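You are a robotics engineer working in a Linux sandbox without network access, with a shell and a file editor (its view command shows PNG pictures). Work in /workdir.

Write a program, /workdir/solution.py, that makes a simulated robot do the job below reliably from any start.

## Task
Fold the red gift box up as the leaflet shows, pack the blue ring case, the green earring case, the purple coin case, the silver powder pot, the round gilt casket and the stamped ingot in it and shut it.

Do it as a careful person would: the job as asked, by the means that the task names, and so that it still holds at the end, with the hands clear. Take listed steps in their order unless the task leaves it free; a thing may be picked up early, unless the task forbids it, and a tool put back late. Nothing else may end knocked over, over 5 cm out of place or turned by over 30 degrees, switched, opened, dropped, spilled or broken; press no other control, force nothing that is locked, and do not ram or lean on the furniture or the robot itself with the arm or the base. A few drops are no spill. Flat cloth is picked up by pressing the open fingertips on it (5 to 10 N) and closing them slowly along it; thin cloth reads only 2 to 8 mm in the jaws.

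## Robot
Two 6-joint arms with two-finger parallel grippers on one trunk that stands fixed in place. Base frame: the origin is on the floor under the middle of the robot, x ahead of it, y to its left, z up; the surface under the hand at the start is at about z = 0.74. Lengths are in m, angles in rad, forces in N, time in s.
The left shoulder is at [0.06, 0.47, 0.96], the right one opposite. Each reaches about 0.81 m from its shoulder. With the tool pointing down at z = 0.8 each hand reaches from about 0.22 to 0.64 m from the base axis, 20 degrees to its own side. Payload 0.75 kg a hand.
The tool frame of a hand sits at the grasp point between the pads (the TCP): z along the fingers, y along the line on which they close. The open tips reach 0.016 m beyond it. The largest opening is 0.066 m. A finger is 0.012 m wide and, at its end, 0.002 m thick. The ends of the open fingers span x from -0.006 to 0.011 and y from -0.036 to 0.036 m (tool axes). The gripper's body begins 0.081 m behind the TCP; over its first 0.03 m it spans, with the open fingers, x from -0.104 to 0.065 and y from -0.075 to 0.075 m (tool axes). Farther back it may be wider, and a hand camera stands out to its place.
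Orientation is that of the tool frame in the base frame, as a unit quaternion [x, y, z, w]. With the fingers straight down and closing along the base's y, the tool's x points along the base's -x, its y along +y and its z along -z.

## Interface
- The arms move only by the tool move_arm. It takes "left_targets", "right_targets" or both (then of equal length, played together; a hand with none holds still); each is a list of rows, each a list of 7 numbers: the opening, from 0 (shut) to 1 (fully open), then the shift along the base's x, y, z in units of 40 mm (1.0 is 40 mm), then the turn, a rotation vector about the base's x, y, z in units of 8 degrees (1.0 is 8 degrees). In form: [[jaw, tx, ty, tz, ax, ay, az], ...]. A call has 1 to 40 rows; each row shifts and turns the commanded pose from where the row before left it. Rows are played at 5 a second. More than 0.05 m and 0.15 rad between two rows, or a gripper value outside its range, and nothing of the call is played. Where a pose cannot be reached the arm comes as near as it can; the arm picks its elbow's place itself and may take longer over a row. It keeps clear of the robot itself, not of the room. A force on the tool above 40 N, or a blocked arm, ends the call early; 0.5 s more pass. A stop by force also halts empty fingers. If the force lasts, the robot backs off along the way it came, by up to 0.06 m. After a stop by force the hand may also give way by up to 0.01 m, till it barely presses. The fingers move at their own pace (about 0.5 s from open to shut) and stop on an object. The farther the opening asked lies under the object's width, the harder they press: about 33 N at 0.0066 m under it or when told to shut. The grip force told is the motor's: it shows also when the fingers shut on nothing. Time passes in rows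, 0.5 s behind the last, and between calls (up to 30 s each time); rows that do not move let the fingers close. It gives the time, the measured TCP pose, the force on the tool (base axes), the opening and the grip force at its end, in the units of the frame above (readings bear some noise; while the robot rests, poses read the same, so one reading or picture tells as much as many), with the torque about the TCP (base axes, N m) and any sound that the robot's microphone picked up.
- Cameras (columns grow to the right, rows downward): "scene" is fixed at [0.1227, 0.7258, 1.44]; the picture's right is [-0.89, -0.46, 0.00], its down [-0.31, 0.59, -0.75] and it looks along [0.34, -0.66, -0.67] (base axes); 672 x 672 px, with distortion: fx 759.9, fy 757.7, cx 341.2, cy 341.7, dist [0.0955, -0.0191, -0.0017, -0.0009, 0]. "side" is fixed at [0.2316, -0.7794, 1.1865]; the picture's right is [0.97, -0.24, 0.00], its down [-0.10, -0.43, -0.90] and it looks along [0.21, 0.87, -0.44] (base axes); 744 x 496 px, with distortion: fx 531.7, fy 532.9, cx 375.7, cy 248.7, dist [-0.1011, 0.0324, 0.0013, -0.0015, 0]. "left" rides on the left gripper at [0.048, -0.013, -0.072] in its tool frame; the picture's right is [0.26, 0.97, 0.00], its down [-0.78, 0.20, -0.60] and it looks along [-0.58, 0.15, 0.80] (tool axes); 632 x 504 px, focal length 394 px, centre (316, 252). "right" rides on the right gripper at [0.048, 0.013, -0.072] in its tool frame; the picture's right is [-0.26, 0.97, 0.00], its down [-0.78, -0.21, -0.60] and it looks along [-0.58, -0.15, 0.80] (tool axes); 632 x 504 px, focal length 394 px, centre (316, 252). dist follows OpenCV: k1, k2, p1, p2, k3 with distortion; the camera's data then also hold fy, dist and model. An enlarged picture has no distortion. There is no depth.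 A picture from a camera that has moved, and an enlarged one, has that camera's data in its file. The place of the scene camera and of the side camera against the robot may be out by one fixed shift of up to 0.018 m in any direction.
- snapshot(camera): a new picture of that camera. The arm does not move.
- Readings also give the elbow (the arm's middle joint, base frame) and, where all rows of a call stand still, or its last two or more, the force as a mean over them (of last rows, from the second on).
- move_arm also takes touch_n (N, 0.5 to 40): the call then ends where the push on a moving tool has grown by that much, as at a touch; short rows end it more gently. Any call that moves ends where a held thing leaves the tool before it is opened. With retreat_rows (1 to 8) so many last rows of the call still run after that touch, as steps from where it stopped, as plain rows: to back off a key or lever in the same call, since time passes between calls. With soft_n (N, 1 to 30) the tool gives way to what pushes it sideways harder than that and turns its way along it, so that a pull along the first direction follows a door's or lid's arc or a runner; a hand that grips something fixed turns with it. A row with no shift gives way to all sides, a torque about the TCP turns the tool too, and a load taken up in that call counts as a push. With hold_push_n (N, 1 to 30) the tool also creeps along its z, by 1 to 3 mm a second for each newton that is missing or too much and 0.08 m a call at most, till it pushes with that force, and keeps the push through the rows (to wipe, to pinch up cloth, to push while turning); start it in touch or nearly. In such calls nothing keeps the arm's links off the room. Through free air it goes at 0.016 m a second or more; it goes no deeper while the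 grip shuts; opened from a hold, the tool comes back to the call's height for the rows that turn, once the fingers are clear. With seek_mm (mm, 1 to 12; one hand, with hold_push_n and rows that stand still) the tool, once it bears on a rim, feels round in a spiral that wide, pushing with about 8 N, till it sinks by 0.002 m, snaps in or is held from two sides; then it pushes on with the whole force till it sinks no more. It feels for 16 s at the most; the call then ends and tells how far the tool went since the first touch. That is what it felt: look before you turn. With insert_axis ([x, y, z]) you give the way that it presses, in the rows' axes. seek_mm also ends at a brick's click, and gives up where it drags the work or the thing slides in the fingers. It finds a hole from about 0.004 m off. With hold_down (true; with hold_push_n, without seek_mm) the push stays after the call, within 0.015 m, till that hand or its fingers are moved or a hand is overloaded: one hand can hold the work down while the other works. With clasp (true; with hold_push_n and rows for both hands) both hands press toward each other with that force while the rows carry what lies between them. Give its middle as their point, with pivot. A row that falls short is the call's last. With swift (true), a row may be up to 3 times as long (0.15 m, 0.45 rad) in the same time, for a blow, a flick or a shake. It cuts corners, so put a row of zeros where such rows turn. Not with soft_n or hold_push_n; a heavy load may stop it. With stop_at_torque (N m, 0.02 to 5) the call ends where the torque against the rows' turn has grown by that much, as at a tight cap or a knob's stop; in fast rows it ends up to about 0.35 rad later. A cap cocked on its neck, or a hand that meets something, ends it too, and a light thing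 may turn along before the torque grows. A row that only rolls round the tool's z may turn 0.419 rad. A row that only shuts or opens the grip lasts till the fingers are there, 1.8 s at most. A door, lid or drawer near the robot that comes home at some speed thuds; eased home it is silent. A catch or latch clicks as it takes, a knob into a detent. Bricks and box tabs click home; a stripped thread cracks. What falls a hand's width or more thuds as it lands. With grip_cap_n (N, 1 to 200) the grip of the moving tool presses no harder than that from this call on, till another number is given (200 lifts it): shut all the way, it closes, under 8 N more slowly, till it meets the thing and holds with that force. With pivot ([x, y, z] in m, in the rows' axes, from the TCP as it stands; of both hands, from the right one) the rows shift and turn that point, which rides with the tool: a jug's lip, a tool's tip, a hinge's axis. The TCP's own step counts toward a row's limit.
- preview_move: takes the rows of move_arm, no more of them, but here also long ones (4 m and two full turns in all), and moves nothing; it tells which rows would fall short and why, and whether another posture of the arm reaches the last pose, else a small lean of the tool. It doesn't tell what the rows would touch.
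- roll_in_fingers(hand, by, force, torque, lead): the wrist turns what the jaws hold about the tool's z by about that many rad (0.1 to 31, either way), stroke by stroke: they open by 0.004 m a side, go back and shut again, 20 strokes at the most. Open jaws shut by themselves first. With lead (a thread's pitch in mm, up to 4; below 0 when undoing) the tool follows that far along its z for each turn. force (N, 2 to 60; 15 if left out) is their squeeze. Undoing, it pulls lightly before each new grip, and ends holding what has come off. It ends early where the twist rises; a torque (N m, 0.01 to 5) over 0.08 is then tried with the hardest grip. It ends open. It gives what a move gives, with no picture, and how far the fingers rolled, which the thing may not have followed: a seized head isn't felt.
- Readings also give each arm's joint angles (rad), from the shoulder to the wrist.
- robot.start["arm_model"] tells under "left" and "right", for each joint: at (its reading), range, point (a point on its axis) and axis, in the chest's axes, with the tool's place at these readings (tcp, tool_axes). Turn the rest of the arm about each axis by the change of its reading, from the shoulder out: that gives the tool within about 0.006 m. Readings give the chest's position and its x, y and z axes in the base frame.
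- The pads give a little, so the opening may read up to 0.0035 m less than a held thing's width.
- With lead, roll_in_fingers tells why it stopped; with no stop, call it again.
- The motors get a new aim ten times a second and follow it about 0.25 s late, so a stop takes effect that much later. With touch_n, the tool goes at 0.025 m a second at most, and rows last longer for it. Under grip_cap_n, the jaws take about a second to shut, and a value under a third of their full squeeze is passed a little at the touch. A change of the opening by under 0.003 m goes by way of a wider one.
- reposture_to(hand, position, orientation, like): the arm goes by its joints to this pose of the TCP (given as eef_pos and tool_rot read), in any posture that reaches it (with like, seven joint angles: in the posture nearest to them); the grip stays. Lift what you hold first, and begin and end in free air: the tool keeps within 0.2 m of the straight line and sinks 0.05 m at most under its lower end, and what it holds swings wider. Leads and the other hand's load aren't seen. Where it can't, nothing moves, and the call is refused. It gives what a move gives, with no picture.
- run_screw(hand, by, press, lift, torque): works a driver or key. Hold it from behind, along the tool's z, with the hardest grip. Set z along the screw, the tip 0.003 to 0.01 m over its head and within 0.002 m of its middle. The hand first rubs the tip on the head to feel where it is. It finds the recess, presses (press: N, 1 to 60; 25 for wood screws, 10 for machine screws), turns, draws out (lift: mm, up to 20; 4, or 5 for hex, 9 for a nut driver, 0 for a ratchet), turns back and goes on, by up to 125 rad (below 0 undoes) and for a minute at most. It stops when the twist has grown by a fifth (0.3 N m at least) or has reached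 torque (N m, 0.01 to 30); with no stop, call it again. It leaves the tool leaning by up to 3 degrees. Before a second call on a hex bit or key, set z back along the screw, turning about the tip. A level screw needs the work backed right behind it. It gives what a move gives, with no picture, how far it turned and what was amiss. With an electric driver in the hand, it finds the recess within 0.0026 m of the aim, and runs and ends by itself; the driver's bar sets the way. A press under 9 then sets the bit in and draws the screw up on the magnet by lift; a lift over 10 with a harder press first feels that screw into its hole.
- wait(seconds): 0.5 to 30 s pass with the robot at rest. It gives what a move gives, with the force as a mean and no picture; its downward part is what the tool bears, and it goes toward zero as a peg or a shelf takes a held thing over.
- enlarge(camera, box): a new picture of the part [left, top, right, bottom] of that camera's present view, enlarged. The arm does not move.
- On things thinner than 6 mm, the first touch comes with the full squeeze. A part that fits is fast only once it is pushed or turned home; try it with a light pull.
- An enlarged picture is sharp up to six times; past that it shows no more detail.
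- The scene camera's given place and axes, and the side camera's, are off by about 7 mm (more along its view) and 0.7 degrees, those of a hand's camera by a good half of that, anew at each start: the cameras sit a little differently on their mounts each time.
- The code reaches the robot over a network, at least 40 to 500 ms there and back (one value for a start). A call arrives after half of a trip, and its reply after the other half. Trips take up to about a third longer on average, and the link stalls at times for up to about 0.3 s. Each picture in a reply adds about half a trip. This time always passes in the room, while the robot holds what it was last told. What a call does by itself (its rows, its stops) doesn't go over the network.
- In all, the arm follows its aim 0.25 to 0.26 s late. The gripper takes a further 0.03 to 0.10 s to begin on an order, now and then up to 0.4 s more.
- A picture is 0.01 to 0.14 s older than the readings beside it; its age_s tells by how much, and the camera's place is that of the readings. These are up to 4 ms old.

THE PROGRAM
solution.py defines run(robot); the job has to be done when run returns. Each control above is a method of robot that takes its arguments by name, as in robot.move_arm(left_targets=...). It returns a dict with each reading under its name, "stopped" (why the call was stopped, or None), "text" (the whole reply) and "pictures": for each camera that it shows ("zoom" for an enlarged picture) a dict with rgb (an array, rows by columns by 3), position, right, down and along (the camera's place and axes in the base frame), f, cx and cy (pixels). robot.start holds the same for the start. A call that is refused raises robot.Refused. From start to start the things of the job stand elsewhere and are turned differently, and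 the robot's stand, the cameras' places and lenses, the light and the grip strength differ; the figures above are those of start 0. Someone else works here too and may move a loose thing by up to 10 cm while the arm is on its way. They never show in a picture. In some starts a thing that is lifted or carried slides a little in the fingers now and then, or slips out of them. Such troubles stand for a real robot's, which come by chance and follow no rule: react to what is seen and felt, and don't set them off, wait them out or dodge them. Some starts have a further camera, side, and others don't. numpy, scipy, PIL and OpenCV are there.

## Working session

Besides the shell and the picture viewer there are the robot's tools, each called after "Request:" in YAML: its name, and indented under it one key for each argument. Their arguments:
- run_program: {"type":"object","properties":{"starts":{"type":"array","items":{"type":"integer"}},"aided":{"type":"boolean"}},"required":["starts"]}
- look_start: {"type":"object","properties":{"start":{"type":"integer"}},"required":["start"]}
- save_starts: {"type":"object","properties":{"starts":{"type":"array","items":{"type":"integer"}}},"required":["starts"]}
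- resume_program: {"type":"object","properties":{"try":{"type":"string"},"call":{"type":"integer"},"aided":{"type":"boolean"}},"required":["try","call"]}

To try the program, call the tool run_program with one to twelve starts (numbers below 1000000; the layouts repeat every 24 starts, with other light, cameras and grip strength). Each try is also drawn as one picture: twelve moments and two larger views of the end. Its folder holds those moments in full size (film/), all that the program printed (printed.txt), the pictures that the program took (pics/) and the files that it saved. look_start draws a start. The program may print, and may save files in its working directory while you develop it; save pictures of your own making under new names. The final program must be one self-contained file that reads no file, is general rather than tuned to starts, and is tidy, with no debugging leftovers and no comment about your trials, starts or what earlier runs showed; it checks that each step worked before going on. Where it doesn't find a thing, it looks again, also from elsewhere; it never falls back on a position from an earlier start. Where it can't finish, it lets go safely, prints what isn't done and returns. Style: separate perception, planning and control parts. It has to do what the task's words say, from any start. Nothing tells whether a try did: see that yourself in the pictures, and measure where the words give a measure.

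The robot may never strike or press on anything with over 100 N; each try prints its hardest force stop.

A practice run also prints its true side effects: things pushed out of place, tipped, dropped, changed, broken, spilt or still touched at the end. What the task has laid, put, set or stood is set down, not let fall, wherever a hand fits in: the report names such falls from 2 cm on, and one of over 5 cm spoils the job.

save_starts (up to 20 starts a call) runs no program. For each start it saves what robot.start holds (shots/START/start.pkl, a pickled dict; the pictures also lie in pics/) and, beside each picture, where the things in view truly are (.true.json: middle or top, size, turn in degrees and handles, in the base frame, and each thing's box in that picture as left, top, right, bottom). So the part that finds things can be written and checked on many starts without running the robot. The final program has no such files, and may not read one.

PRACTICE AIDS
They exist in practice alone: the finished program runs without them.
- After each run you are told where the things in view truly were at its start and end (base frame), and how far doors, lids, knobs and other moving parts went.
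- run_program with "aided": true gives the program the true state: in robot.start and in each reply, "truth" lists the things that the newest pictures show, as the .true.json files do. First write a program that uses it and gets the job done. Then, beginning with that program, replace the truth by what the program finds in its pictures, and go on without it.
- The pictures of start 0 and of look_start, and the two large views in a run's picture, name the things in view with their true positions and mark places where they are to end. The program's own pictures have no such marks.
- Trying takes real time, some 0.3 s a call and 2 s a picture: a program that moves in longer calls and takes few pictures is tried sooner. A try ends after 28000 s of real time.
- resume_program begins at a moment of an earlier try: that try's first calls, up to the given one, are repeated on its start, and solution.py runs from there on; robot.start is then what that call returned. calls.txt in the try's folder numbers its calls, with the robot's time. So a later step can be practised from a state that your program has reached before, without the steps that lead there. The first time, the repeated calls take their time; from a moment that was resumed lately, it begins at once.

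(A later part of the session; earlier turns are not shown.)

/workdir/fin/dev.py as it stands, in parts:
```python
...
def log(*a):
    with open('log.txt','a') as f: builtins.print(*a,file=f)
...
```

```bash
cd /workdir; for d in runs/022_start* runs/021_start*; do echo $d $(grep -c . $d/log.txt) $(grep -o "top=[0-9]*" $d/log.txt | tail -1) $(grep -o "inner=[0-9]*" $d/log.txt | tail -1); done
```

```text
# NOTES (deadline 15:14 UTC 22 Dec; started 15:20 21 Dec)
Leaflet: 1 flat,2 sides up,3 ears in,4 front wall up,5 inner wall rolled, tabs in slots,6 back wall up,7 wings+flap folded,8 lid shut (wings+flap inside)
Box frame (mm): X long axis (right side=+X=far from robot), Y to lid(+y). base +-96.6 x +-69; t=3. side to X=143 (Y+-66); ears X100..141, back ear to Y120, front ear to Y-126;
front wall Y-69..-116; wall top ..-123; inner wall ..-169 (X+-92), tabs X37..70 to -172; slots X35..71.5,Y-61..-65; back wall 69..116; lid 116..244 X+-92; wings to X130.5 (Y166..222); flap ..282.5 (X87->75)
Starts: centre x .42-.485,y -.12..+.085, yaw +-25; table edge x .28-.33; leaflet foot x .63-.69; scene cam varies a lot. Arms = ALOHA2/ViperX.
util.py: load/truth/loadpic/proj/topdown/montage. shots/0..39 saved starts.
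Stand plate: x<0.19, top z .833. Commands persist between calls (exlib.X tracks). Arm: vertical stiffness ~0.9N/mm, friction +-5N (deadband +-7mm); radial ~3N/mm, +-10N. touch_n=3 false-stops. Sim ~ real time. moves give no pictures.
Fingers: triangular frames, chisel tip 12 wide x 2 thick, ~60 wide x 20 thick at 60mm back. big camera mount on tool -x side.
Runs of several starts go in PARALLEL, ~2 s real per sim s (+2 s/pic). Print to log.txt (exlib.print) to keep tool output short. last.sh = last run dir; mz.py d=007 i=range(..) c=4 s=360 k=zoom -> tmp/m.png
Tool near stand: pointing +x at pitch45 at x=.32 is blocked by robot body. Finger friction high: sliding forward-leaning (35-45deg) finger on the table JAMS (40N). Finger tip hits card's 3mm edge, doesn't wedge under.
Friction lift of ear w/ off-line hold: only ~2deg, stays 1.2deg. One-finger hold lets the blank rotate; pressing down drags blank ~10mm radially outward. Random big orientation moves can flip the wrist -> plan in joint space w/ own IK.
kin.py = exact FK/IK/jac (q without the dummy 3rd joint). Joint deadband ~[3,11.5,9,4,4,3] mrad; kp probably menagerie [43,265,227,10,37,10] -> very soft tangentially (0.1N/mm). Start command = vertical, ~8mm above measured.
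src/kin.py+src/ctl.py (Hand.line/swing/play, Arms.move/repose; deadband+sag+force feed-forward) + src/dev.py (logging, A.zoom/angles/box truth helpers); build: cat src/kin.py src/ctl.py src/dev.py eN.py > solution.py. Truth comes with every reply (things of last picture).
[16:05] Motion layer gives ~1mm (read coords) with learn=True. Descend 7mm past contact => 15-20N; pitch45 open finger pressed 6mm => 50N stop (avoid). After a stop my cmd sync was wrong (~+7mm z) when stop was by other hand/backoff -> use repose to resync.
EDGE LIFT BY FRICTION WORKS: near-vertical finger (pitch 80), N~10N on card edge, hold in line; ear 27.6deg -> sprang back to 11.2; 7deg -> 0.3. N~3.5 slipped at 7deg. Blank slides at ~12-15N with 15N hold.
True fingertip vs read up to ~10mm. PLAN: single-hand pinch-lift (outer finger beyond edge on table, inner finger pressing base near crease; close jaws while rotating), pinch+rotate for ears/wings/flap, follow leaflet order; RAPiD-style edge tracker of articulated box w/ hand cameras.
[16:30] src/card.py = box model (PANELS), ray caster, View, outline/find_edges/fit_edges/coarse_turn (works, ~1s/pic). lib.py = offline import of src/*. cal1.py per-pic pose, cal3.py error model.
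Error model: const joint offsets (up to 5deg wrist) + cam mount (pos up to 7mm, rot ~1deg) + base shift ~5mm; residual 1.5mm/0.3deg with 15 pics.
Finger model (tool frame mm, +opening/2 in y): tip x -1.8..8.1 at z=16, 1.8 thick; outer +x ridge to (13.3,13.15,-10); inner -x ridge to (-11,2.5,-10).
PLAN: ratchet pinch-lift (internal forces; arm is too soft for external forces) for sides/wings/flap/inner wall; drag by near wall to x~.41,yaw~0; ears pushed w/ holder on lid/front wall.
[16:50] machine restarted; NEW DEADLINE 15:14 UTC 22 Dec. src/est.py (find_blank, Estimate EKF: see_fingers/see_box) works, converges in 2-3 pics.
runs/022_start0 223 top=62 inner=35
runs/022_start2 217 top=62 inner=35
runs/022_start20 227 top=58 inner=36
runs/022_start5 289 top=76 inner=103
runs/022_start8 207
runs/022_start9 231 top=61 inner=33
runs/021_start0 212 top=1 inner=40
runs/021_start11 222 top= inner=2
runs/021_start14 182 top=24 inner=18
runs/021_start2 178 top=26 inner=19
runs/021_start20 193 top=21 inner=23
runs/021_start23 72
runs/021_start5 174 top=18 inner=26
runs/021_start6 188 top=29 inner=70
runs/021_start8 100
runs/021_start9 191 top=2 inner=43
```

```bash
cd /workdir && cat > l.sh <<'E'
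#!/bin/bash
# l.sh RUN START PATTERN [lines] [which] : log from the which-th match
f=/workdir/runs/$1_start$2/log.txt
n=$(grep -n -- "$3" $f | sed -n "${5:-1}p" | cut -d: -f1)
sed -n "$n,$((n+${4:-30}))p" $f | sed -e 's/be[+-]=[0-9]* //g; s/ B\[[^]]*\],[-0-9]*,t0$//; s/(the readings are from.*//; s/roll_inner_wall/roll/; s/look locate:[0-9]*/look/' | cut -c1-170
E
chmod +x l.sh; for s in 8 21; do ./l.sh 024 $s "== roll_inner" 18; done;  ./l.sh 024 0 "== plough" 28
```

```text
== roll tight t=780
#333 roll:1808 r at[1 -128 43] e[0.7 -0.4 0.2] F[-8 -4 4] o0.0 | front=38 inner=20 fe-=88 fe+=88 top=3
#334 roll:1808 r at[2 -117 46] e[2.0 -1.1 1.3] F[-2 -1 -4] o0.0 | front=45 inner=21 fe-=88 fe+=88 top=4
#335 roll:1808 r at[4 -105 55] e[3.8 -0.6 6.0] F[0 -3 -7] o0.0 | front=58 inner=21 fe-=88 fe+=88 top=4
#336 roll:1808 r at[4 -100 55] e[3.9 -0.9 3.6] F[-4 -4 0] o9.0 | front=67 inner=21 fe-=88 fe+=88 top=4
#337 roll:1808 r at[4 -96 56] e[3.6 -2.5 2.4] F[-4 -5 2] o19.5 | front=74 inner=21 fe-=88 fe+=88 top=4
#338 roll:1808 r at[3 -79 59] e[3.1 4.5 4.4] F[-5 -6 3] o26.4 | front=90 inner=21 fe-=90 fe+=90 top=4
#339 roll:1808 r at[2 -79 57] e[1.6 -1.0 1.3] F[1 -2 5] o29.4 | front=90 inner=23 fe-=90 fe+=90 top=6
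#340 roll:1808 r at[1 -75 55] e[1.4 -1.8 1.2] F[-8 -10 7] o29.7 | front=91 inner=34 fe-=92 fe+=92 top=13
#341 roll:1808 r at[1 -70 52] e[1.5 -2.5 0.3] F[-11 -12 8] o29.3 | front=92 inner=40 fe-=109 fe+=114 top=25
#342 roll:1808 r at[3 -63 51] e[2.7 2.6 3.4] F[-5 -10 7] o27.8 | front=92 inner=40 fe-=109 fe+=114 top=38
#343 roll:1808 r at[2 -61 49] e[2.5 1.1 4.2] F[-4 -8 10] o27.2 | front=91 inner=42 fe-=104 fe+=107 top=47
#344 roll:1808 r at[2 -61 44] e[2.0 0.7 2.3] F[-2 -8 11] o26.0 | front=91 inner=47 fe-=103 fe+=103 top=56
#345   TEXT stopped in row 2 (right hand): the held thing left the tool; the commanded pose is now the measured one
#346 roll:1808 r at[2 -63 43] e[2.0 -2.0 3.1] F[10 1 7] o21.5 | front=90 inner=59 fe-=92 fe+=90 top=61
#347   TEXT stopped in row 2 (right hand): the held thing left the tool; the commanded pose is now the measured one
#348   TEXT stopped in row 1 (right hand): the held thing left the tool; the commanded pose is now the measured one
#349 roll:1808 r at[1 -64 40] e[0.8 -2.3 4.2] F[-3 -8 8] o19.6 | front=91 inner=66 fe-=92 fe+=91 top=68
#350   TEXT stopped in row 2 (right hand): the held thing left the tool; the commanded pose is now the measured one
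== roll tight t=880
#377 roll:1808 r at[1 -128 43] e[1.0 -0.4 0.6] F[-7 -4 4] o0.1 | front=36 inner=23 fe-=88 fe+=88 top=2
#378 roll:1808 r at[2 -116 46] e[1.8 -0.3 1.2] F[-2 -3 -3] o0.1 | front=44 inner=23 fe-=88 fe+=88 top=2
#379 roll:1808 r at[3 -106 53] e[2.7 -2.0 4.5] F[-1 -2 -7] o0.1 | front=54 inner=24 fe-=88 fe+=88 top=2
#380 roll:1808 r at[4 -102 55] e[4.0 -3.1 3.4] F[-7 -4 2] o9.2 | front=63 inner=24 fe-=88 fe+=88 top=3
#381 roll:1808 r at[3 -92 57] e[3.4 1.0 3.7] F[-7 -6 1] o20.0 | front=75 inner=24 fe-=88 fe+=88 top=3
#382 roll:1808 r at[3 -85 57] e[2.9 -1.5 2.2] F[-6 -7 5] o26.8 | front=84 inner=24 fe-=89 fe+=89 top=4
#383 roll:1808 r at[-0 -78 56] e[-0.4 0.3 0.2] F[-6 -6 5] o29.7 | front=90 inner=25 fe-=90 fe+=90 top=4
#384 roll:1808 r at[-0 -74 54] e[-0.3 -0.8 0.1] F[-8 -10 8] o29.6 | front=91 inner=36 fe-=90 fe+=91 top=11
#385 roll:1808 r at[-0 -71 52] e[-0.2 -3.1 0.9] F[-11 -12 10] o29.6 | front=91 inner=42 fe-=111 fe+=108 top=18
#386 roll:1808 r at[2 -62 51] e[1.8 3.0 2.6] F[-7 -10 8] o28.0 | front=92 inner=46 fe-=114 fe+=110 top=33
#387 roll:1808 r at[1 -59 48] e[1.4 2.7 3.3] F[-5 -8 8] o26.2 | front=91 inner=47 fe-=108 fe+=106 top=45
#388 roll:1808 r at[1 -59 45] e[0.9 2.4 3.0] F[-4 -8 10] o25.5 | front=91 inner=49 fe-=103 fe+=100 top=54
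#389 roll:1808 r at[1 -61 43] e[0.9 0.3 3.4] F[-4 -7 12] o21.5 | front=91 inner=61 fe-=97 fe+=97 top=58
#390   TEXT stopped in row 2 (right hand): the held thing left the tool; the commanded pose is now the measured one
#391   TEXT stopped in row 1 (right hand): the held thing left the tool; the commanded pose is now the measured one
#392 roll:1808 r at[-3 -62 32] e[-2.7 -1.2 -3.9] F[-6 -8 1] o19.8 | front=88 inner=61 fe-=90 fe+=90 top=87
#393 roll:1808 r at[-3 -61 32] e[-2.6 -0.1 1.7] F[-10 -11 5] o19.5 | front=90 inner=60 fe-=91 fe+=90 top=87
#394 roll:1808 r at[-1 -60 25] e[-1.1 0.3 0.9] F[-9 -11 8] o21.0 | front=90 inner=62 fe-=90 fe+=90 top=91
== plough_front  t=668
#266 plough_front:1788 r at[1 -142 15] e[1.2 0.7 -0.7] F[-5 -4 4] o30.4 | inner=21 fe+=88 s+=86
#267 plough_front:1788 r at[-0 -131 53] e[-0.5 -3.5 -4.3] F[1 -2 -10] o30.3 | front=15 inner=31 fe+=88 s+=86 top=8 B[0.407 -0.057 0.742],0,t1
#268 plough_front:1788 r at[4 -56 96] e[3.8 -3.5 -0.9] F[-5 -7 3] o30.3 | front=76 inner=34 fe+=88 s+=85 top=9
#269 plough_front:1791 r at[-1 -167 86] e[-0.9 0.0 -2.4] F[8 4 -6] o29.8 | front=36 inner=22 s+=85 top=2
== roll tight t=682
#271 roll:1808 r at[1 -128 43] e[0.8 -0.3 0.5] F[-6 -3 4] o0.2 | front=37 inner=22 fe-=88 fe+=88 top=2
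#272 roll:1808 r at[-1 -117 42] e[-1.2 -1.2 -2.0] F[1 -0 -7] o0.2 | front=44 inner=22 fe-=88 fe+=88 top=3
#273 roll:1808 r at[5 -103 59] e[5.2 0.6 10.4] F[0 -2 -8] o0.2 | front=59 inner=22 fe-=88 fe+=88 top=3
#274 roll:1808 r at[3 -99 56] e[2.7 -0.8 5.0] F[-5 -5 2] o9.7 | front=67 inner=22 fe-=88 fe+=88 top=3
#275 roll:1808 r at[3 -95 56] e[2.8 -1.4 2.6] F[-5 -6 2] o19.9 | front=75 inner=22 fe-=88 fe+=88 top=4
#276 roll:1808 r at[2 -84 57] e[2.2 -0.3 1.9] F[-4 -6 4] o26.7 | front=86 inner=23 fe-=89 fe+=89 top=4
#277 roll:1808 r at[2 -79 56] e[1.9 -0.9 0.6] F[-7 -7 4] o29.6 | front=90 inner=24 fe-=90 fe+=90 top=5
#278 roll:1808 r at[2 -75 55] e[1.7 -1.6 1.2] F[-7 -10 7] o29.1 | front=91 inner=34 fe-=98 fe+=99 top=11
#279 roll:1808 r at[2 -71 53] e[1.8 -3.4 1.5] F[-6 -11 10] o29.6 | front=92 inner=41 fe-=116 fe+=122 top=17
#280 roll:1808 r at[2 -62 51] e[2.0 3.2 3.3] F[-3 -7 8] o28.2 | front=100 inner=38 fe-=134 fe+=144 top=23
#281 roll:1808 r at[2 -58 49] e[2.0 3.9 4.9] F[-2 -7 10] o26.7 | front=103 inner=42 fe-=141 fe+=148 top=29
#282 roll:1808 r at[2 -56 50] e[2.0 5.7 8.3] F[-3 -6 18] o24.5 | front=104 inner=42 fe-=145 fe+=146 top=30
#283 roll:1808 r at[2 -55 51] e[2.2 6.6 11.7] F[-5 -7 27] o21.6 | front=104 inner=40 fe-=148 fe+=148 top=32
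#284 roll:1808 r at[2 -53 52] e[2.3 7.8 16.2] F[-9 -10 31] o19.5 | front=104 inner=37 fe-=150 fe+=149 top=35
#285   TEXT stopped in row 2 (right hand): the force on the tool passed its limit at 40 N 
#285 roll:1808 BLOCKED r at[2 -53 53] e[2.2 8.1 22.1] F[3 4 6] o18.3 | front=104 inner=34 fe-=150 fe+=150 top=38
#286 roll:1811 r at[5 -45 145] e[3.1 3.7 7.8] F[2 2 -6] o66.1 | inner=21 s-=69 s+=70 top=17
#287 zoom | inner=21 s-=69 s+=70 top=17
#288 let_go:1568 l at[14 49 60] e[0.5 -2.0 4.8] F[6 -6 -6] o0.0 | inner=21 s-=69 s+=70 top=17
#289 park:1505 l at[-75 414 223] e[3.6 -2.9 12.9] F[8 -3 1] o66.0 | front=60 inner=21 fe-=89 fe+=88 top=17
#289 park:1505 r at[-74 -300 218] e[3.0 2.8 8.0] F[6 3 -1] o66.1 | front=60 inner=21 fe-=89 fe+=88 top=17
#293 look r ok 148/210 m0,8 124/136 2.1s B[0.4076 -0.0567 -0.4] front=56 top=23 inner=18 s+=85 fe+=87 s-=84 fe-=87 | front=60 inner=21 fe-=89 s-=69 fe+=88 top=17
#295 look l FAIL 58/212 m1,2 0.8s B[0.4076 -0.0567 -0.4] front=56 top=22 inner=19 s+=85 fe+=87 s-=84 fe-=87 | front=60 inner=21 fe-=89 s-=69 top=17
```

```bash
cd /workdir && ./l.sh 024 8 "^#350" 32; ./l.sh 024 21 "^#394" 16; grep -n "^==" runs/022_start5/log.txt | tr '\n' ' ' | cut -c1-900
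```

```text
#350   TEXT stopped in row 2 (right hand): the held thing left the tool; the commanded pose is now the measured one
#351 roll:1808 r at[-0 -64 30] e[-0.0 -2.5 -0.6] F[1 -7 12] o18.2 | front=91 inner=76 fe-=92 fe+=91 top=78
#352 roll:1808 r at[-5 -61 22] e[-5.1 -0.6 -2.5] F[-8 -13 10] o21.3 | front=91 inner=78 fe-=91 fe+=91 top=79
#353 roll:1808 r at[-3 -61 18] e[-3.0 -0.6 -0.8] F[-13 -17 12] o21.7 | front=91 inner=77 fe-=91 fe+=91 top=81
#354 roll:1808 r at[-0 -60 14] e[-0.1 0.4 -1.3] F[-9 -12 10] o22.5 | front=90 inner=78 fe-=91 fe+=91 top=81
== squeeze_front  t=809
#355 squeeze_front:1798 r at[1 -65 19] e[1.5 1.6 3.4] F[12 11 -10] o8.2 | back=2 front=90 inner=110 fe-=90 fe+=90 top=70 B[0.414 -0.054 0.743],2,t2
#356 zoom | back=2 front=90 inner=110 fe-=90 fe+=90 top=70 B[0.414 -0.054 0.743],2,t2
#357 roll:1811 r at[6 -56 111] e[4.2 5.5 6.5] F[-0 -0 -5] o66.1 | front=52 inner=61 s+=88 top=45
#358 zoom | front=52 inner=60 s+=88 top=45
#359 let_go:1568 l at[19 50 61] e[4.2 -3.9 5.2] F[6 -8 -8] o0.0 | front=52 inner=60 fe+=88 s+=88 top=45
#360 park:1505 l at[-66 414 220] e[4.0 -2.9 10.3] F[7 -4 0] o65.9 | front=52 inner=60 fe-=89 top=45
#360 park:1505 r at[-84 -300 221] e[5.2 3.2 11.3] F[7 4 0] o66.1 | front=52 inner=60 fe-=89 top=45
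#364 look r ok 114/155 m0,2 69/86 1.3s B[0.4140 -0.0533 2.3] front=52 top=50 inner=54 s+=86 fe+=87 s-=86 fe-=87 | front=52 inner=60 fe-=89 s-=86 fe+=88 top=45
#366 look l ok 207/247 m1,0 1.0s B[0.4157 -0.0537 2.3] front=52 top=54 inner=51 s+=86 fe+=87 s-=86 fe-=88 | front=52 inner=60 fe-=89 s-=86 top=45
#368 hold_down:1559 l at[11 53 3] e[0.6 0.8 -0.2] F[-8 8 13] o0.0 | fe-=89 s-=86 fe+=88 s+=88
#369 hold_down:1561 l at[11 52 2] e[0.2 -0.4 -0.4] F[-1 4 24] o0.0 | fe-=89 s-=86 fe+=88 s+=88
#371 look r FAIL 15/20 m0,0 0.5s B[0.4157 -0.0537 2.3] front=52 top=54 inner=51 s+=86 fe+=87 s-=86 fe-=88 | inner=60 s-=86 s+=88 top=45
#371 look r FAIL 19/23 m1,0 0.5s B[0.4157 -0.0537 2.3] front=52 top=54 inner=51 s+=86 fe+=87 s-=86 fe-=88 | inner=60 s-=86 s+=88 top=45
#373 look r ok 167/207 m0,2 1.0s B[0.4174 -0.0542 2.4] front=52 top=56 inner=49 s+=86 fe+=87 s-=86 fe-=88 | inner=60 fe-=89 s-=86 s+=88
== roll loose t=843
#375 roll:1808 r at[2 -97 51] e[1.9 0.5 1.2] F[-7 -3 3] o66.1 | front=52 inner=60 fe-=89 fe+=88 top=45
#376 roll:1808 r at[0 -87 49] e[0.0 -2.5 -0.1] F[-6 -3 5] o66.1 | front=52 inner=60 fe-=89 fe+=88 top=45
#377 roll:1808 r at[1 -75 53] e[1.2 1.1 -1.2] F[-2 -1 -5] o66.1 | front=52 inner=60 fe-=89 fe+=88 top=45
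#378 roll:1808 r at[2 -69 60] e[1.5 -2.3 -1.6] F[0 -2 -6] o66.1 | front=61 inner=60 fe-=89 fe+=88 top=45
#379 roll:1808 r at[1 -58 65] e[1.0 -2.8 -0.7] F[0 -2 -7] o66.1 | front=79 inner=60 fe-=89 fe+=89 top=45
#380 roll:1808 r at[1 -51 66] e[1.1 -0.5 -0.8] F[0 -3 -7] o66.1 | front=89 inner=60 fe-=90 fe+=90 top=45
#381 roll:1808 r at[1 -51 65] e[1.1 0.4 3.1] F[-6 -6 3] o62.9 | front=90 inner=60 fe-=91 fe+=90 top=45
#382 roll:1808 r at[2 -52 59] e[1.6 0.3 2.9] F[-6 -6 5] o59.2 | front=90 inner=60 fe-=91 fe+=90 top=45
#383 roll:1808 r at[1 -54 50] e[0.8 -1.4 -0.3] F[-7 -8 4] o55.3 | front=88 inner=60 fe-=90 fe+=89 top=45
#384 roll:1808 r at[0 -54 44] e[0.0 -1.4 -0.8] F[-7 -8 4] o52.5 | front=86 inner=60 fe-=90 fe+=89 top=45
#385 roll:1808 r at[-3 -55 37] e[-2.8 -1.3 -4.7] F[2 -4 -6] o45.6 | front=84 inner=60 fe-=90 fe+=89 top=45 B[0.414 -0.055 0.743],2,t1
#386 roll:1808 r at[-2 -54 36] e[-1.6 -0.1 -2.7] F[-2 -5 -7] o42.5 | front=89 inner=60 fe-=90 fe+=90 top=45
#394 roll:1808 r at[-1 -60 25] e[-1.1 0.3 0.9] F[-9 -11 8] o21.0 | front=90 inner=62 fe-=90 fe+=90 top=91
#395 roll:1808 r at[1 -60 20] e[0.8 -0.1 1.8] F[-8 -10 9] o21.1 | front=90 inner=63 fe-=90 fe+=90 top=94
#396 roll:1808 r at[1 -60 19] e[1.3 -0.2 2.9] F[-5 -8 12] o21.5 | front=90 inner=63 fe-=90 fe+=90 top=94
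== squeeze_front  t=906
#397 squeeze_front:1798 r at[1 -63 24] e[1.2 4.1 7.9] F[10 11 -6] o15.6 | back=2 front=89 inner=87 fe-=90 fe+=90 top=80 B[0.410 -0.055 0.743],2,t2
#398 squeeze_front:1801 r at[1 -63 25] e[1.3 4.8 11.0] F[-10 -10 4] o14.8 | back=2 front=90 inner=94 fe-=91 fe+=90 top=74 B[0.410 -0.055 0.744],2,t2
#399 squeeze_front:1801 r at[1 -64 21] e[1.5 3.5 7.8] F[-11 -10 5] o13.7 | front=91 inner=101 fe-=91 fe+=91 top=71
#400 squeeze_front:1801 r at[2 -66 20] e[2.1 2.3 8.1] F[6 8 3] o9.0 | front=90 inner=110 fe-=90 fe+=90 top=70
#401 zoom | front=90 inner=110 fe-=90 fe+=90 top=70
#402 roll:1811 r at[6 -61 111] e[4.1 1.0 6.0] F[-0 -1 -7] o65.9 | front=90 inner=108 s+=89 top=70
#403 zoom | front=90 inner=108 s+=89 top=70
#404 let_go:1568 l at[15 51 62] e[0.7 -3.2 6.3] F[9 -9 -7] o0.0 | front=52 inner=61 fe+=89 s+=89 top=52
#405 park:1505 l at[-62 411 222] e[4.7 -3.8 12.1] F[8 -3 -0] o65.9 | front=52 inner=61 fe-=88 fe+=89 top=52
#405 park:1505 r at[-84 -303 220] e[3.1 1.5 9.7] F[8 3 0] o65.9 | front=52 inner=61 fe-=88 fe+=89 top=52
#409 look r ok 105/127 m0,5 62/73 2.4s B[0.4103 -0.0524 2.1] front=52 top=52 inner=60 s+=86 fe+=87 s-=87 fe-=87 | front=52 inner=61 fe-=88 s-=87 fe+=89 top=52
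#411 look l ok 215/239 m1,1 1.1s B[0.4117 -0.0525 2.0] front=52 top=57 inner=55 s+=86 fe+=87 s-=87 fe-=87 | inner=61 fe-=88 s-=87 top=52
#413 hold_down:1559 l at[12 52 3] e[1.9 0.4 -0.1] F[-8 8 13] o0.1 | fe-=88 s-=87 fe+=89 s+=89
12:== slide [10, 10] [ 0.4568 -0.0387  0.0535] 20:== side- left lean 8 47:== carry left 0 [0.4449 0.0405 0.047 ] [0.405 0.06  0.   ] 52:== side+ left lean 16 89:== bear- left (-1, 0, 0) 96:== bear+ left (-1, 0, 0) 103:== carry left 0 [0.3942 0.0558 0.0435] [ 0.405 -0.06   0.   ] 109:== fear- right (1, 0, 0) 116:== fear+ right (1, 0, 0) 123:== inner right lean 4 134:== raise lean 0 140:== roll 10 0 169:== carry left 0 [ 0.4176 -0.0576  0.0674] [0.399 0.    0.   ] 174:== wing- left lean 4 200:== wing+ left lean 4 225:== flap left lean 4 251:== carry left 0 [ 0.4118 -0.0281 -0.0089] [0.41 0.   0.  ] 259:== lift lid 0 268:== shut 0 0 
```

```bash
cd /workdir && ./l.sh 022 5 "== roll" 34; grep -o "inner=[0-9]*\|top=[0-9]*\|front=[0-9]*" runs/022_start5/log.txt | tail -120 | tr '\n' ' ' | sed 's/inner=/i/g; s/top=/t/g; s/front=/f/g'; grep -ih "heard\|click" runs/*/log.txt runs/*/printed.txt runs/*/calls.txt | sed 's/^#[0-9]*//' | cut -c1-100 | sort | uniq -c | sort -rn | head
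```

```text
== roll 10 0
#178 roll4 r e[3.4 0.8 4.8] r[0.5 -0.8 -0.6] F[-3 -4 6] o19.9 g0 | inner=23 top=5 front=74 bear+=87 bear-=87 fear+=88 fear-=89
      effort [ 12.1  12.7 -10.5]
#181 roll5 r e[0.3 -0.5 0.5] r[0.3 -0.0 0.2] F[-2 -5 1] o29.4 g0 | top=5 inner=24 front=90 bear+=87 fear+=90 bear-=87 fear-=90
      effort [ 0.8  4.5 -7.5]
#183 roll6 r e[0.2 -1.8 -0.3] r[-0.3 0.1 0.4] F[-9 -12 10] o30.3 g0 | top=26 inner=42 front=91 bear+=87 fear+=106 bear-=87 fear-=108
      effort [-3.1  1.9 -4.7]
#185 roll7 r e[1.7 1.6 1.9] r[0.2 -0.3 -0.1] F[-6 -8 9] o25.9 g0 | top=56 inner=42 front=91 bear+=87 fear+=104 fear-=106 bear-=87
      effort [-6.5 -1.7 -3.8]
#187 roll8 r e[2.0 -0.6 2.5] r[0.0 -0.4 0.4] F[-3 -9 15] o19.8 g10 | top=68 inner=66 front=91 bear+=87 fear+=94 fear-=94 bear-=87
      effort [-8.1 -2.7 -9.2]
#188 roll9 r e[-8.9 -0.9 -9.9] r[-1.3 1.1 0.6] F[-4 -6 9] o16.7 g14 | top=86 inner=78 front=89 fear-=90 bear+=87 fear+=90 bear-=87
      effort [-9.  -6.7  1.5]
#189 roll10 r e[-8.6 1.9 -4.2] r[-0.1 0.6 0.8] F[-12 -13 5] o15.6 g27 | top=79 inner=86 front=90 fear-=91 bear+=87 fear+=90 bear-=87
      effort [ 4.6  4.2 -4.8]
#191 nip r e[0.7 -0.0 0.4] r[-0.6 -0.1 0.0] F[-12 -14 7] o15.9 g16 | top=78 inner=86 front=90 fear-=91 bear+=87 fear+=90 bear-=87
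#192 true r e[-4.7 2.7 -2.5] r[-0.6 0.3 1.1] F[-4 -2 -4] o15.2 g14 | top=78 inner=88 front=90 fear-=90 bear+=87 fear+=90 bear-=87 B[0.412, -0.06, 0.742],2,t1
#193 true r e[-2.9 1.9 -3.6] r[-0.1 -0.2 0.5] F[7 10 -6] o14.7 g13 | top=78 inner=90 front=89 fear-=90 bear+=87 fear+=90 bear-=87
#194 true r e[-2.2 1.5 -1.2] r[0.0 0.4 -0.1] F[-4 -0 -9] o13.5 g13 | top=75 inner=96 front=89 back=1 fear-=90 bear+=87 fear+=90 bear-=87 B[0.413, -0.06, 0.743],3,t1
#195 true r e[-1.4 1.3 -0.9] r[0.1 0.3 0.1] F[6 12 -8] o12.8 g11 | top=73 inner=98 front=89 back=1 fear-=90 bear+=87 fear+=90 bear-=87 B[0.414, -0.06, 0.743],3,t1
      effort [-1.  -7.1  9.4]
#197 down r e[1.4 0.9 3.8] r[0.0 -0.4 0.1] F[-5 -0 2] o12.0 g12 | top=71 inner=102 front=89 fear-=90 bear+=87 fear+=90 bear-=87 B[0.416, -0.06, 0.742],4,t1
      effort [ -9.4 -16.1   8. ]
#198 squeeze r e[1.3 -1.7 -0.9] r[0.0 -0.0 0.1] F[-5 -1 3] o8.8 g29 | top=71 inner=110 front=90 fear-=90 bear+=87 fear+=90 bear-=87
#200 rock r e[2.3 1.0 2.4] r[-0.0 -0.2 0.4] F[-8 -6 5] o9.6 g32 | top=79 inner=102 front=90 fear-=90 bear+=87 fear+=90 bear-=87
      effort [ -9.1 -14.5   3.1]
#201 off r e[1.9 0.5 -0.9] r[-0.1 -0.4 -0.3] F[0 -1 -7] o66.0 g0 | bear+=87 top=77 bear-=87 inner=102 front=90 side+=89 fear-=90
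clicks 0
#207 look r True (161, 278, 2.8)  B[0.4176 -0.0576 3.9] front=89 top=77 inner=102 side+=88 fear+=90 bear+=87 side-=89 fear-=90 bear-=87 | fear-=90 side-=89 top=77 inner=1
== carry left 0 [ 0.4176 -0.0576  0.0674] [0.399 0.    0.   ]
#210 grasp l e[-0.1 1.6 -3.5] r[0.4 0.3 0.2] F[-0 1 4] o2.0 g31 | side-=89 bear-=87 fear-=90 inner=102 top=77 front=90
#211 carry l e[0.2 -0.7 0.3] r[0.0 0.0 0.1] F[6 -13 -3] o2.0 g31 | side-=89 bear-=87 fear-=90 inner=102 top=77 front=90
   felt [ 0.3993 -0.0005  0.0012]
#213 look l True (114, 184, 0.4)  B[0.3995 -0.0005 0.2] front=89 top=77 inner=102 side+=88 fear+=90 bear+=88 side-=89 fear-=90 bear-=87 | side-=89 bear-=87 fear-=90 top=7
== wing- left lean 4
t77 i102 f90 t77 i102 f88 t77 i102 f88 t76 i102 f88 t76 i102 f88 t76 i102 f88 t77 i102 f88 t77 i102 f88 t77 i102 f88 t77 i102 f88 t77 i102 i102 t77 f90 i102 t77 f90 f88 t77 i102 t77 i102 f90 f92 t77 i102 t77 i102 f90 i102 f90 t77 f92 t77 i102 i102 f90 t77 i102 f90 t77 i102 f90 t77 i102 f90 t77 f90 t77 i102 t77 i102 f91 t77 i102 t77 i102 f91 t77 i102 t77 i102 f90 t77 f90 i102 t76 i102 f90 t76 i102 f90 t76 i102 f90 i103 f90 t76 i103 f90 t76 i103 t76 f90 i103 t76 f90 i103 t76 f90 i103 t76 f90 t76 i103 f90 t76 i103 f90      29 clicks 0
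      4    TEXT heard: thud
      1 == end t=916 clicks 0 | front=52 inner=71 fe-=89 fe+=88 top=30 B[0.407 -0.052 0.741],2,t0
      1 == end t=852 clicks 0 | inner=24 fe-=82 top=2 B[0.416 -0.020 0.741],5,t0
      1 == end t=839 clicks 0 | front=55 inner=74 fe-=89 top=18 B[0.410 -0.046 0.741],3,t0
      1 == end t=778 clicks 0 | front=60 inner=21 fe-=89 fe+=88 top=17 B[0.406 -0.057 0.741],0,t0
      1 == end t=763 clicks 0 | front=59 inner=16 fe-=90 fe+=88 top=19 B[0.406 -0.057 0.742],1,t0
      1 == end t=523 clicks 0 |  B[0.444 0.060 0.742],4,t0
      1 == end t=1156 clicks 0 | front=52 inner=64 fe-=88 top=52 B[0.418 -0.048 0.741],3,t0
      1 == end t=1055 clicks 0 | front=52 inner=66 fe-=88 top=45 B[0.421 -0.047 0.741],3,t0
```

```bash
cd /workdir && sed -n 196,203p runs/022_start5/calls.txt | cut -c1-250; grep -n "click" src/*.py e17.py e16.py | cut -c1-200; grep -n -A22 "def lock_front\|def roll_front\|'rock'" src/*.py | grep -v "^--" | cut -c1-220 | head -60; ls runs/022_start5 | head -30 | tr '\n' ' '; ls runs/022_start5/pics | grep zoom.png | tr '\n' ' '
```

```text
196 415.0 s move_arm
197 416.0 s move_arm
198 417.4 s move_arm
199 418.3 s move_arm
200 419.1 s move_arm
201 421.6 s move_arm
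202 421.7 s enlarge
203 421.8 s snapshot
src/ctl.py:54:        s.robot=robot; s.est=est; s.left=Hand('left',est); s.right=Hand('right',est); s.hands=(s.left,s.right); s.n=0; s.clicks=0; s.T={}; s.read(robot.start)
src/ctl.py:79:            s.clicks+='click' in s.r['text'].lower()
src/fold.py:211:        if not A.clicks: trace(g,[key,(y-1,z-6,9,0)],2,jaws=0,most=24,tag='down')
src/fold.py:212:        if not A.clicks: A.move({h:h.stay(4,gap=0)},tag='squeeze',grip_cap_n=33); trace(g,[key,(y-3,z-6,9,8)],4,jaws=0,most=24,tag='rock')
e17.py:22:    print('clicks',A.clicks)
e16.py:19:    from_truth(J); print('clicks',A.clicks); park(J,R); let_go(J,L); park(J,L); a=E.angles()
e16.py:27:    shut_lid(J); park(J,L,R); A.read(J.robot.wait(seconds=5)); A.zoom('side',J.at(0,20,50),0.15); A.report(L,'end'); print('clicks',A.clicks)
src/fold.py:201:def roll_front(J,s):
src/fold.py-202-    A,E,h=J.arms,J.est,J.right; g=front_grip(J); keys=roll_keys(s); print('== roll',s,g.lean)
src/fold.py-203-    A.move({h:h.line(*across(g,*keys[0]))+sweep(g,keys[:2],14)},learn=True,grip_cap_n=40)
src/fold.py-204-    for i,j in((1,4),(4,5),(5,6),(6,7),(7,8),(8,9),(9,10)):
src/fold.py-205-        if not trace(g,keys[i:j+1],4 if j>4 else 7,most=20,tag=f'roll{j}'): break
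src/fold.py-206-    finish_roll(J,g,keys[-1])
src/fold.py-207-def finish_roll(J,g,key):
src/fold.py-208-    A,E,h=J.arms,J.est,J.right; y,z=key[:2]; A.zoom('side',J.at(0,-69,30),0.1)
src/fold.py-209-    if not A.blocked:
src/fold.py-210-        A.move({h:h.stay(5,gap=0)},tag='nip',grip_cap_n=14); trace(g,[key,(y-1,z,9,0)],jaws=0,exact=True,tag='true')
src/fold.py-211-        if not A.clicks: trace(g,[key,(y-1,z-6,9,0)],2,jaws=0,most=24,tag='down')
src/fold.py:212:        if not A.clicks: A.move({h:h.stay(4,gap=0)},tag='squeeze',grip_cap_n=33); trace(g,[key,(y-3,z-6,9,8)],4,jaws=0,most=24,tag='rock')
src/fold.py-213-    h.strain=np.zeros(6); h.goal=h.q; p,R=h.aimed()
src/fold.py-214-    A.move({h:h.stay(2,push=np.zeros(3))+h.line(p+J.way(0,0.004),gap=0.034)+h.stay(1)+h.line(p+UP*0.085,gap=WIDE)},tag='off',grip_cap_n=30); A.zoom('side',J.at(0,-69,30),0.1)
src/fold.py-215-    E.disturb(0.004,1.5)
src/fold.py-216-def lid_point(back,lid,along,out=0.0):
src/fold.py-217-    """Y and height (mm) of a point off the lid's outside, so far along it from its hinge."""
src/fold.py-218-    b=np.radians(back); a=np.radians(back+lid)
src/fold.py-219-    return np.array([69,1.5])+47*np.array([np.cos(b),np.sin(b)])+along*np.array([np.cos(a),np.sin(a)])+out*np.array([np.sin(a),-np.cos(a)])
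src/fold.py-220-def lift_lid(J,top=45):
src/fold.py-221-    A,E,h=J.arms,J.est,J.left; fold=E.angles()['flap']
src/fold.py-222-    def pose(g,angle,back=0):
src/fold.py-223-        tilt=np.interp(angle,[0,top],[fold-90,fold-90+top-12]); y,z=lid_point(angle,0,128)+(20+back)*np.array([-np.sin(np.radians(tilt)),np.cos(np.radians(tilt))])
src/fold.py-224-        return g.pose(244-y,0,tilt,z-3)
src/fold.py-225-    g=choose_grip(J,'flap',lambda g:[pose(g,0),pose(g,0,70),pose(g,top),pose(g,20,60)],[h],0); print('== lift lid',g.lean)
src/fold.py-226-    A.move({h:h.swing(*pose(g,0,70),gap=WIDE)},learn=True); locate(J,h); g.place()
src/fold.py-227-    A.move({h:h.line(*pose(g,0),gap=0.03)+h.stay(4,gap=0)},grip_cap_n=10,tag='grasp')
src/fold.py-228-    A.move({h:h.path([pose(g,a) for a in np.linspace(0,top,12)[1:]])},tag='lift'); A.zoom('side',J.at(0,100,50),0.18)
src/fold.py-229-    A.move({h:h.path([pose(g,a) for a in np.linspace(top,19,6)[1:]])+h.stay(2,gap=0.04)+h.line(*pose(g,19,60),gap=WIDE)},tag='lower'); A.zoom('side',J.at(0,100,50),0.18)
src/fold.py-230-def shut_lid(J):
src/fold.py-231-    A,E,L,R=J.arms,J.est,J.left,J.right
src/fold.py-232-    on=lambda back,lid,along,tilt,*push:(*lid_point(back,lid,along,1.5),0,tilt,*push)
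src/fold.py-233-    up=[(262,110,0,-50),(250,22,0,-50),(222,22,0,-50)]+[on(b,b/12,88,-50,-1,0) for b in(15,30,45,60,75,92)]
src/fold.py-234-    over=[up[-1]]+[on(92,a,np.interp(a,[8,90],[88,112]),np.interp(a,[8,90],[-50,-40]),-2,a/30) for a in(20,35,50,66)]
calls.txt data.jsonl film film.png log.txt looks.pkl ov_004_left.jpg ov_005_right.jpg ov_007_left.jpg ov_008_right.jpg ov_010_left.jpg ov_011_right.jpg ov_013_left.jpg ov_014_right.jpg ov_029_left.jpg ov_030_right.jpg ov_033_left.jpg ov_039_left.jpg ov_045_left.jpg ov_052_left.jpg ov_058_left.jpg ov_067_left.jpg ov_070_left.jpg ov_079_left.jpg ov_085_left.jpg ov_091_left.jpg ov_097_left.jpg ov_103_left.jpg ov_110_left.jpg ov_115_left.jpg 228_zoom.png 241_zoom.png 360_zoom.png 362_zoom.png 397_zoom.png 407_zoom.png 413_zoom.png 416_zoom.png 420_zoom.png 
```

```bash
cd /workdir && ls -la runs/022_start5/data.jsonl; head -c 700 runs/022_start5/data.jsonl; echo; grep -c . runs/022_start5/data.jsonl; grep -o -i "heard[^\"]\{0,40\}" runs/*/data.jsonl | cut -d: -f2- | sort | uniq -c
```

```text
-rw-r--r-- 1 agent agent 187581 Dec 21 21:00 runs/022_start5/data.jsonl
{"h": "left", "tag": "free", "goal": [0.39193830209128516, -0.27752925467060063, 2.1933350045005207, -0.00857304053309057, 1.0514269557599114, 0.046477062073462166], "qc": [0.3919383020912852, -0.2775292546706002, 2.1933350045005207, -0.008573040533090588, 1.051426955759911, 0.04647706207346228], "q": [0.3936691536369569, -0.2624553407896596, 2.1938590520687895, -0.006746888084290782, 1.055588257831724, 0.049750973122091396], "sense": [-1.0, -1.0, 1.0, -1.0, -1.0, -1.0], "F": [6.2, -3.6, 2.1], "T": [0.06, 0.26, 0.03], "t": 2.9, "load": [0.0, 0.0, 0.0, 0.0, 0.0, 0.0]}
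{"h": "right", "tag": "free", "goal": [0.39193830209128516, -0.27752925467060063, 2.1933350045005207, -0.00857304053309057, 1.
323
```

View /workdir/runs/022_start5/pics/241_zoom.png

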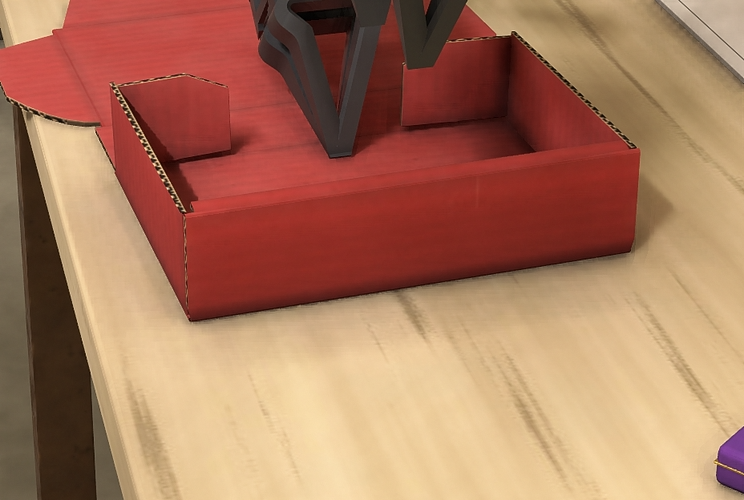

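```bash
cd /workdir && cat e16.py | cut -c1-330; sed -n 170,200p src/fold.py | cut -c1-330
```

```text
def stage(f,*a):
    try: f(*a)
    except Failed as e: print('FAILED',e)
def job(J):
    A,E=J.arms,J.est; L,R=A.hands; J.survey(); overview(J); P=J.P; B=(0.405,0.06,0)
    edge=find_table_edge([(v,E.camera(h,q)) for h,q,v in J.shots]); print('edge',edge); edge=edge[1]
    slide(J,np.array([edge+0.12,0.06,0])); park(J,L,R)
    crease(J,'side-',87,P['side'],4); park(J,L,R); settle_at(J,B,'side-')
    crease(J,'side+',87,P['side'],4,B); park(J,L,R); settle_at(J,(0.395,0.05,0),'side-',slack=(0.012,0.015,0.06))
    A.move(hold(J,choose_hold(J,R,(25,-150),28),14))
    for n in('bear-','bear+'): fold_ear(J,L,n,3)
    park(J,L); let_go(J,R); park(J,R); settle_at(J,(0.405,-0.06,0),'side-'); A.move(hold(J,choose_hold(J,L,(25,200),24),14))
    for n in('fear-','fear+'): fold_ear(J,R,n,3)
    park(J,R); let_go(J,L); park(J,L); settle_at(J,(0.405,-0.06,0),'side-',slack=(0.015,0.015,0.08))
    crease(J,'inner',14,0); park(J,L,R); settle_at(J,(0.405,-0.05,0),'side-',slack=(0.025,0.025,0.12))
    A.move(hold(J,choose_hold(J,L,(10,52),44),20,J.way(0,-2)))
    if P['top']: bend_top(J,*P['top']); loose_roll(J)
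    else: raise_front(J); roll_front(J,10)
    from_truth(J); print('clicks',A.clicks); park(J,R); let_go(J,L); park(J,L); a=E.angles()
    if a['front']<80 or a['top']+a['inner']<150: return
    A.move({R:R.swing(*J.view_of(R,J.at(0,0,0),0.25,aim(45,75)))},learn=True); locate(J,R); park(J,R); settle_at(J,(edge+0.113,0.0,0),'side-',slack=(0.005,0.02,0.02))
    stage(crease,J,'wing-',*P['wing'],3); park(J,L,R); settle_at(J,(0.41,0,0),'side-',slack=(0.012,0.03,0.05))
    for n,t,g in(('wing+',*P['wing']),('flap',*P['flap'])): stage(crease,J,n,t,g,3); park(J,L,R)
    settle_at(J,(0.41,0,0),'side-',slack=(0.012,0.015,0.06))
    A.move(hold(J,choose_hold(J,R,(0,0),22),14)); stage(lift_lid,J); let_go(J,R); park(J,L,R); from_truth(J)
    for h in A.hands: A.move({h:h.swing(*J.view_of(h,J.at(0,0,0),0.27,aim(-45*h.side,75)))},learn=True); locate(J,h); park(J,h)
    shut_lid(J); park(J,L,R); A.read(J.robot.wait(seconds=5)); A.zoom('side',J.at(0,20,50),0.15); A.report(L,'end'); print('clicks',A.clicks)
def run(robot):
    J=Job(robot); J.k=which(robot); i=[0,9,20,2,5,8].index(J.k)
    J.P=dict(a1=11,a2=14,F=19,N=13,tilt=50,Fw=21,end=18,sw=33,ear=157,drag=6,pull=4,side=154,top=((128,0),(128,-2),(122,1),(131,-1),0,(125,-3))[i],flap=((92,168),(82,155))[i%2],wing=((88,166),(88,160))[i//3]); print(J.P)
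    try: job(J)
    except Exception as e:
        import traceback; print(traceback.format_exc()[-900:])
    A.move({h:h.path([pose(a) for a in np.linspace(start,top,22)[1:]])},tag='roll')
    if dwell: A.read(J.robot.wait(seconds=dwell)); A.n+=1; h_=A.report(h,f'dwell{dwell}')
    rest=rest_after(top)
    A.move({h:h.path([pose(a) for a in np.linspace(top,rest,9)[1:]])+h.stay(2,gap=0.026)+h.line(*pose(rest,30))+h.line(*pose(rest,70),gap=WIDE)+h.stay(1)},tag='off')
    E.disturb(0.004,1.5); E.expect(name,rest,30); E.expect(side,E.angles()[side],4); locate(J,h,name)
def sweep(g,keys,step=7):
    """Steps along keys of (Y, height, gap, tilt, push along Y, push down) for the inner fingertip."""
    h=g.hand; steps=[]; keys=np.array([tuple(k)+(0,)*(6-len(k)) for k in keys],float); sign=-g.way[1]
    for a,b in zip(keys,keys[1:]):
        n=int(max(np.hypot(*(b-a)[:2]),abs(b-a)[3]*1.3,abs(b-a)[2]/1.5)/step)+1; between=[a+(b-a)*k/n for k in range(1,n+1)]
        steps+=h.path([across(g,*k[:4]) for k in between],gap=[k[2]/1000 for k in between],push=g.job.way(0,b[4],-b[5]))
    return steps
def trace(g,keys,step=5,jaws=None,**kw):
    keys=np.array([k[:4] for k in keys],float); way=[]
    for a,b in zip(keys,keys[1:]):
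        n=int(max(np.hypot(*(b-a)[:2]),abs(b-a)[3]*1.1,abs(b-a)[2]/1.5)/step)+1; way+=[a+(b-a)*k/n for k in range(1,n+1)]
    return g.job.arms.follow(g.hand,[across(g,*k) for k in way],[k[2]/1000 for k in way] if jaws is None else jaws,**kw)
def across(g,y,z,gap,tilt): return g.pose((g.at[1]-y)*g.way[1],gap,tilt,z-3)
RAISE=[(y+22,z+20,30,-42) for y,z in((-182,34),(-180,6),(-154,6),(-149,26),(-139,47),(-120,69),(-96,82),(-70,87),(-64,87),(-100,85),(-135,80),(-178,78))]
def roll_keys(s):
    keys=[(-156,98,30,-42),(-140,44,0,-42),(-122,42,0,-42),(-104,46+s/3,0,-42),(-86,52+s*0.8,20,-42,2,0)]
    for top,inner,more,tilt,clear,side,down in((0,20,0,-40,25,8,1),(40,22,1,-36,12,7,6),(75,25,2,-24,4,3,11),(95,40,3,-10,0,0,12),(95,65,5,-3,-0.5,0,12),(92,88,10,0,-0.5,0,12)):
        t,a=np.radians([top,top+inner]); y,z=np.array([-69,48.5])+7*np.array([np.sin(t),np.cos(t)])+(s+more)*np.array([np.sin(a),np.cos(a)])+1.5*np.array([-np.cos(a),np.sin(a)])
        keys.append((y,z,(y+70.5)/np.cos(np.radians(tilt))+clear,tilt,side,down))
    return keys
def front_grip(J): return choose_grip(J,'front',lambda g:[across(g,*k[:4]) for k in RAISE+roll_keys(14)],[J.right],0)
def raise_front(J):
    A,h=J.arms,J.right; g=front_grip(J); print('== raise lean',g.lean)
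    A.move({h:h.swing(*across(g,-160,85,30,-42),gap=WIDE)+h.stay(1)},learn=True); A.look(h); g.place()
    A.move({h:h.line(*across(g,*RAISE[0]),gap=0.03)},learn=True,grip_cap_n=40)
    for i,j in((0,2),(2,4),(4,8),(8,11)): A.move({h:sweep(g,RAISE[i:j+1],7 if j<9 else 14)},tag=f'raise{j}')
```

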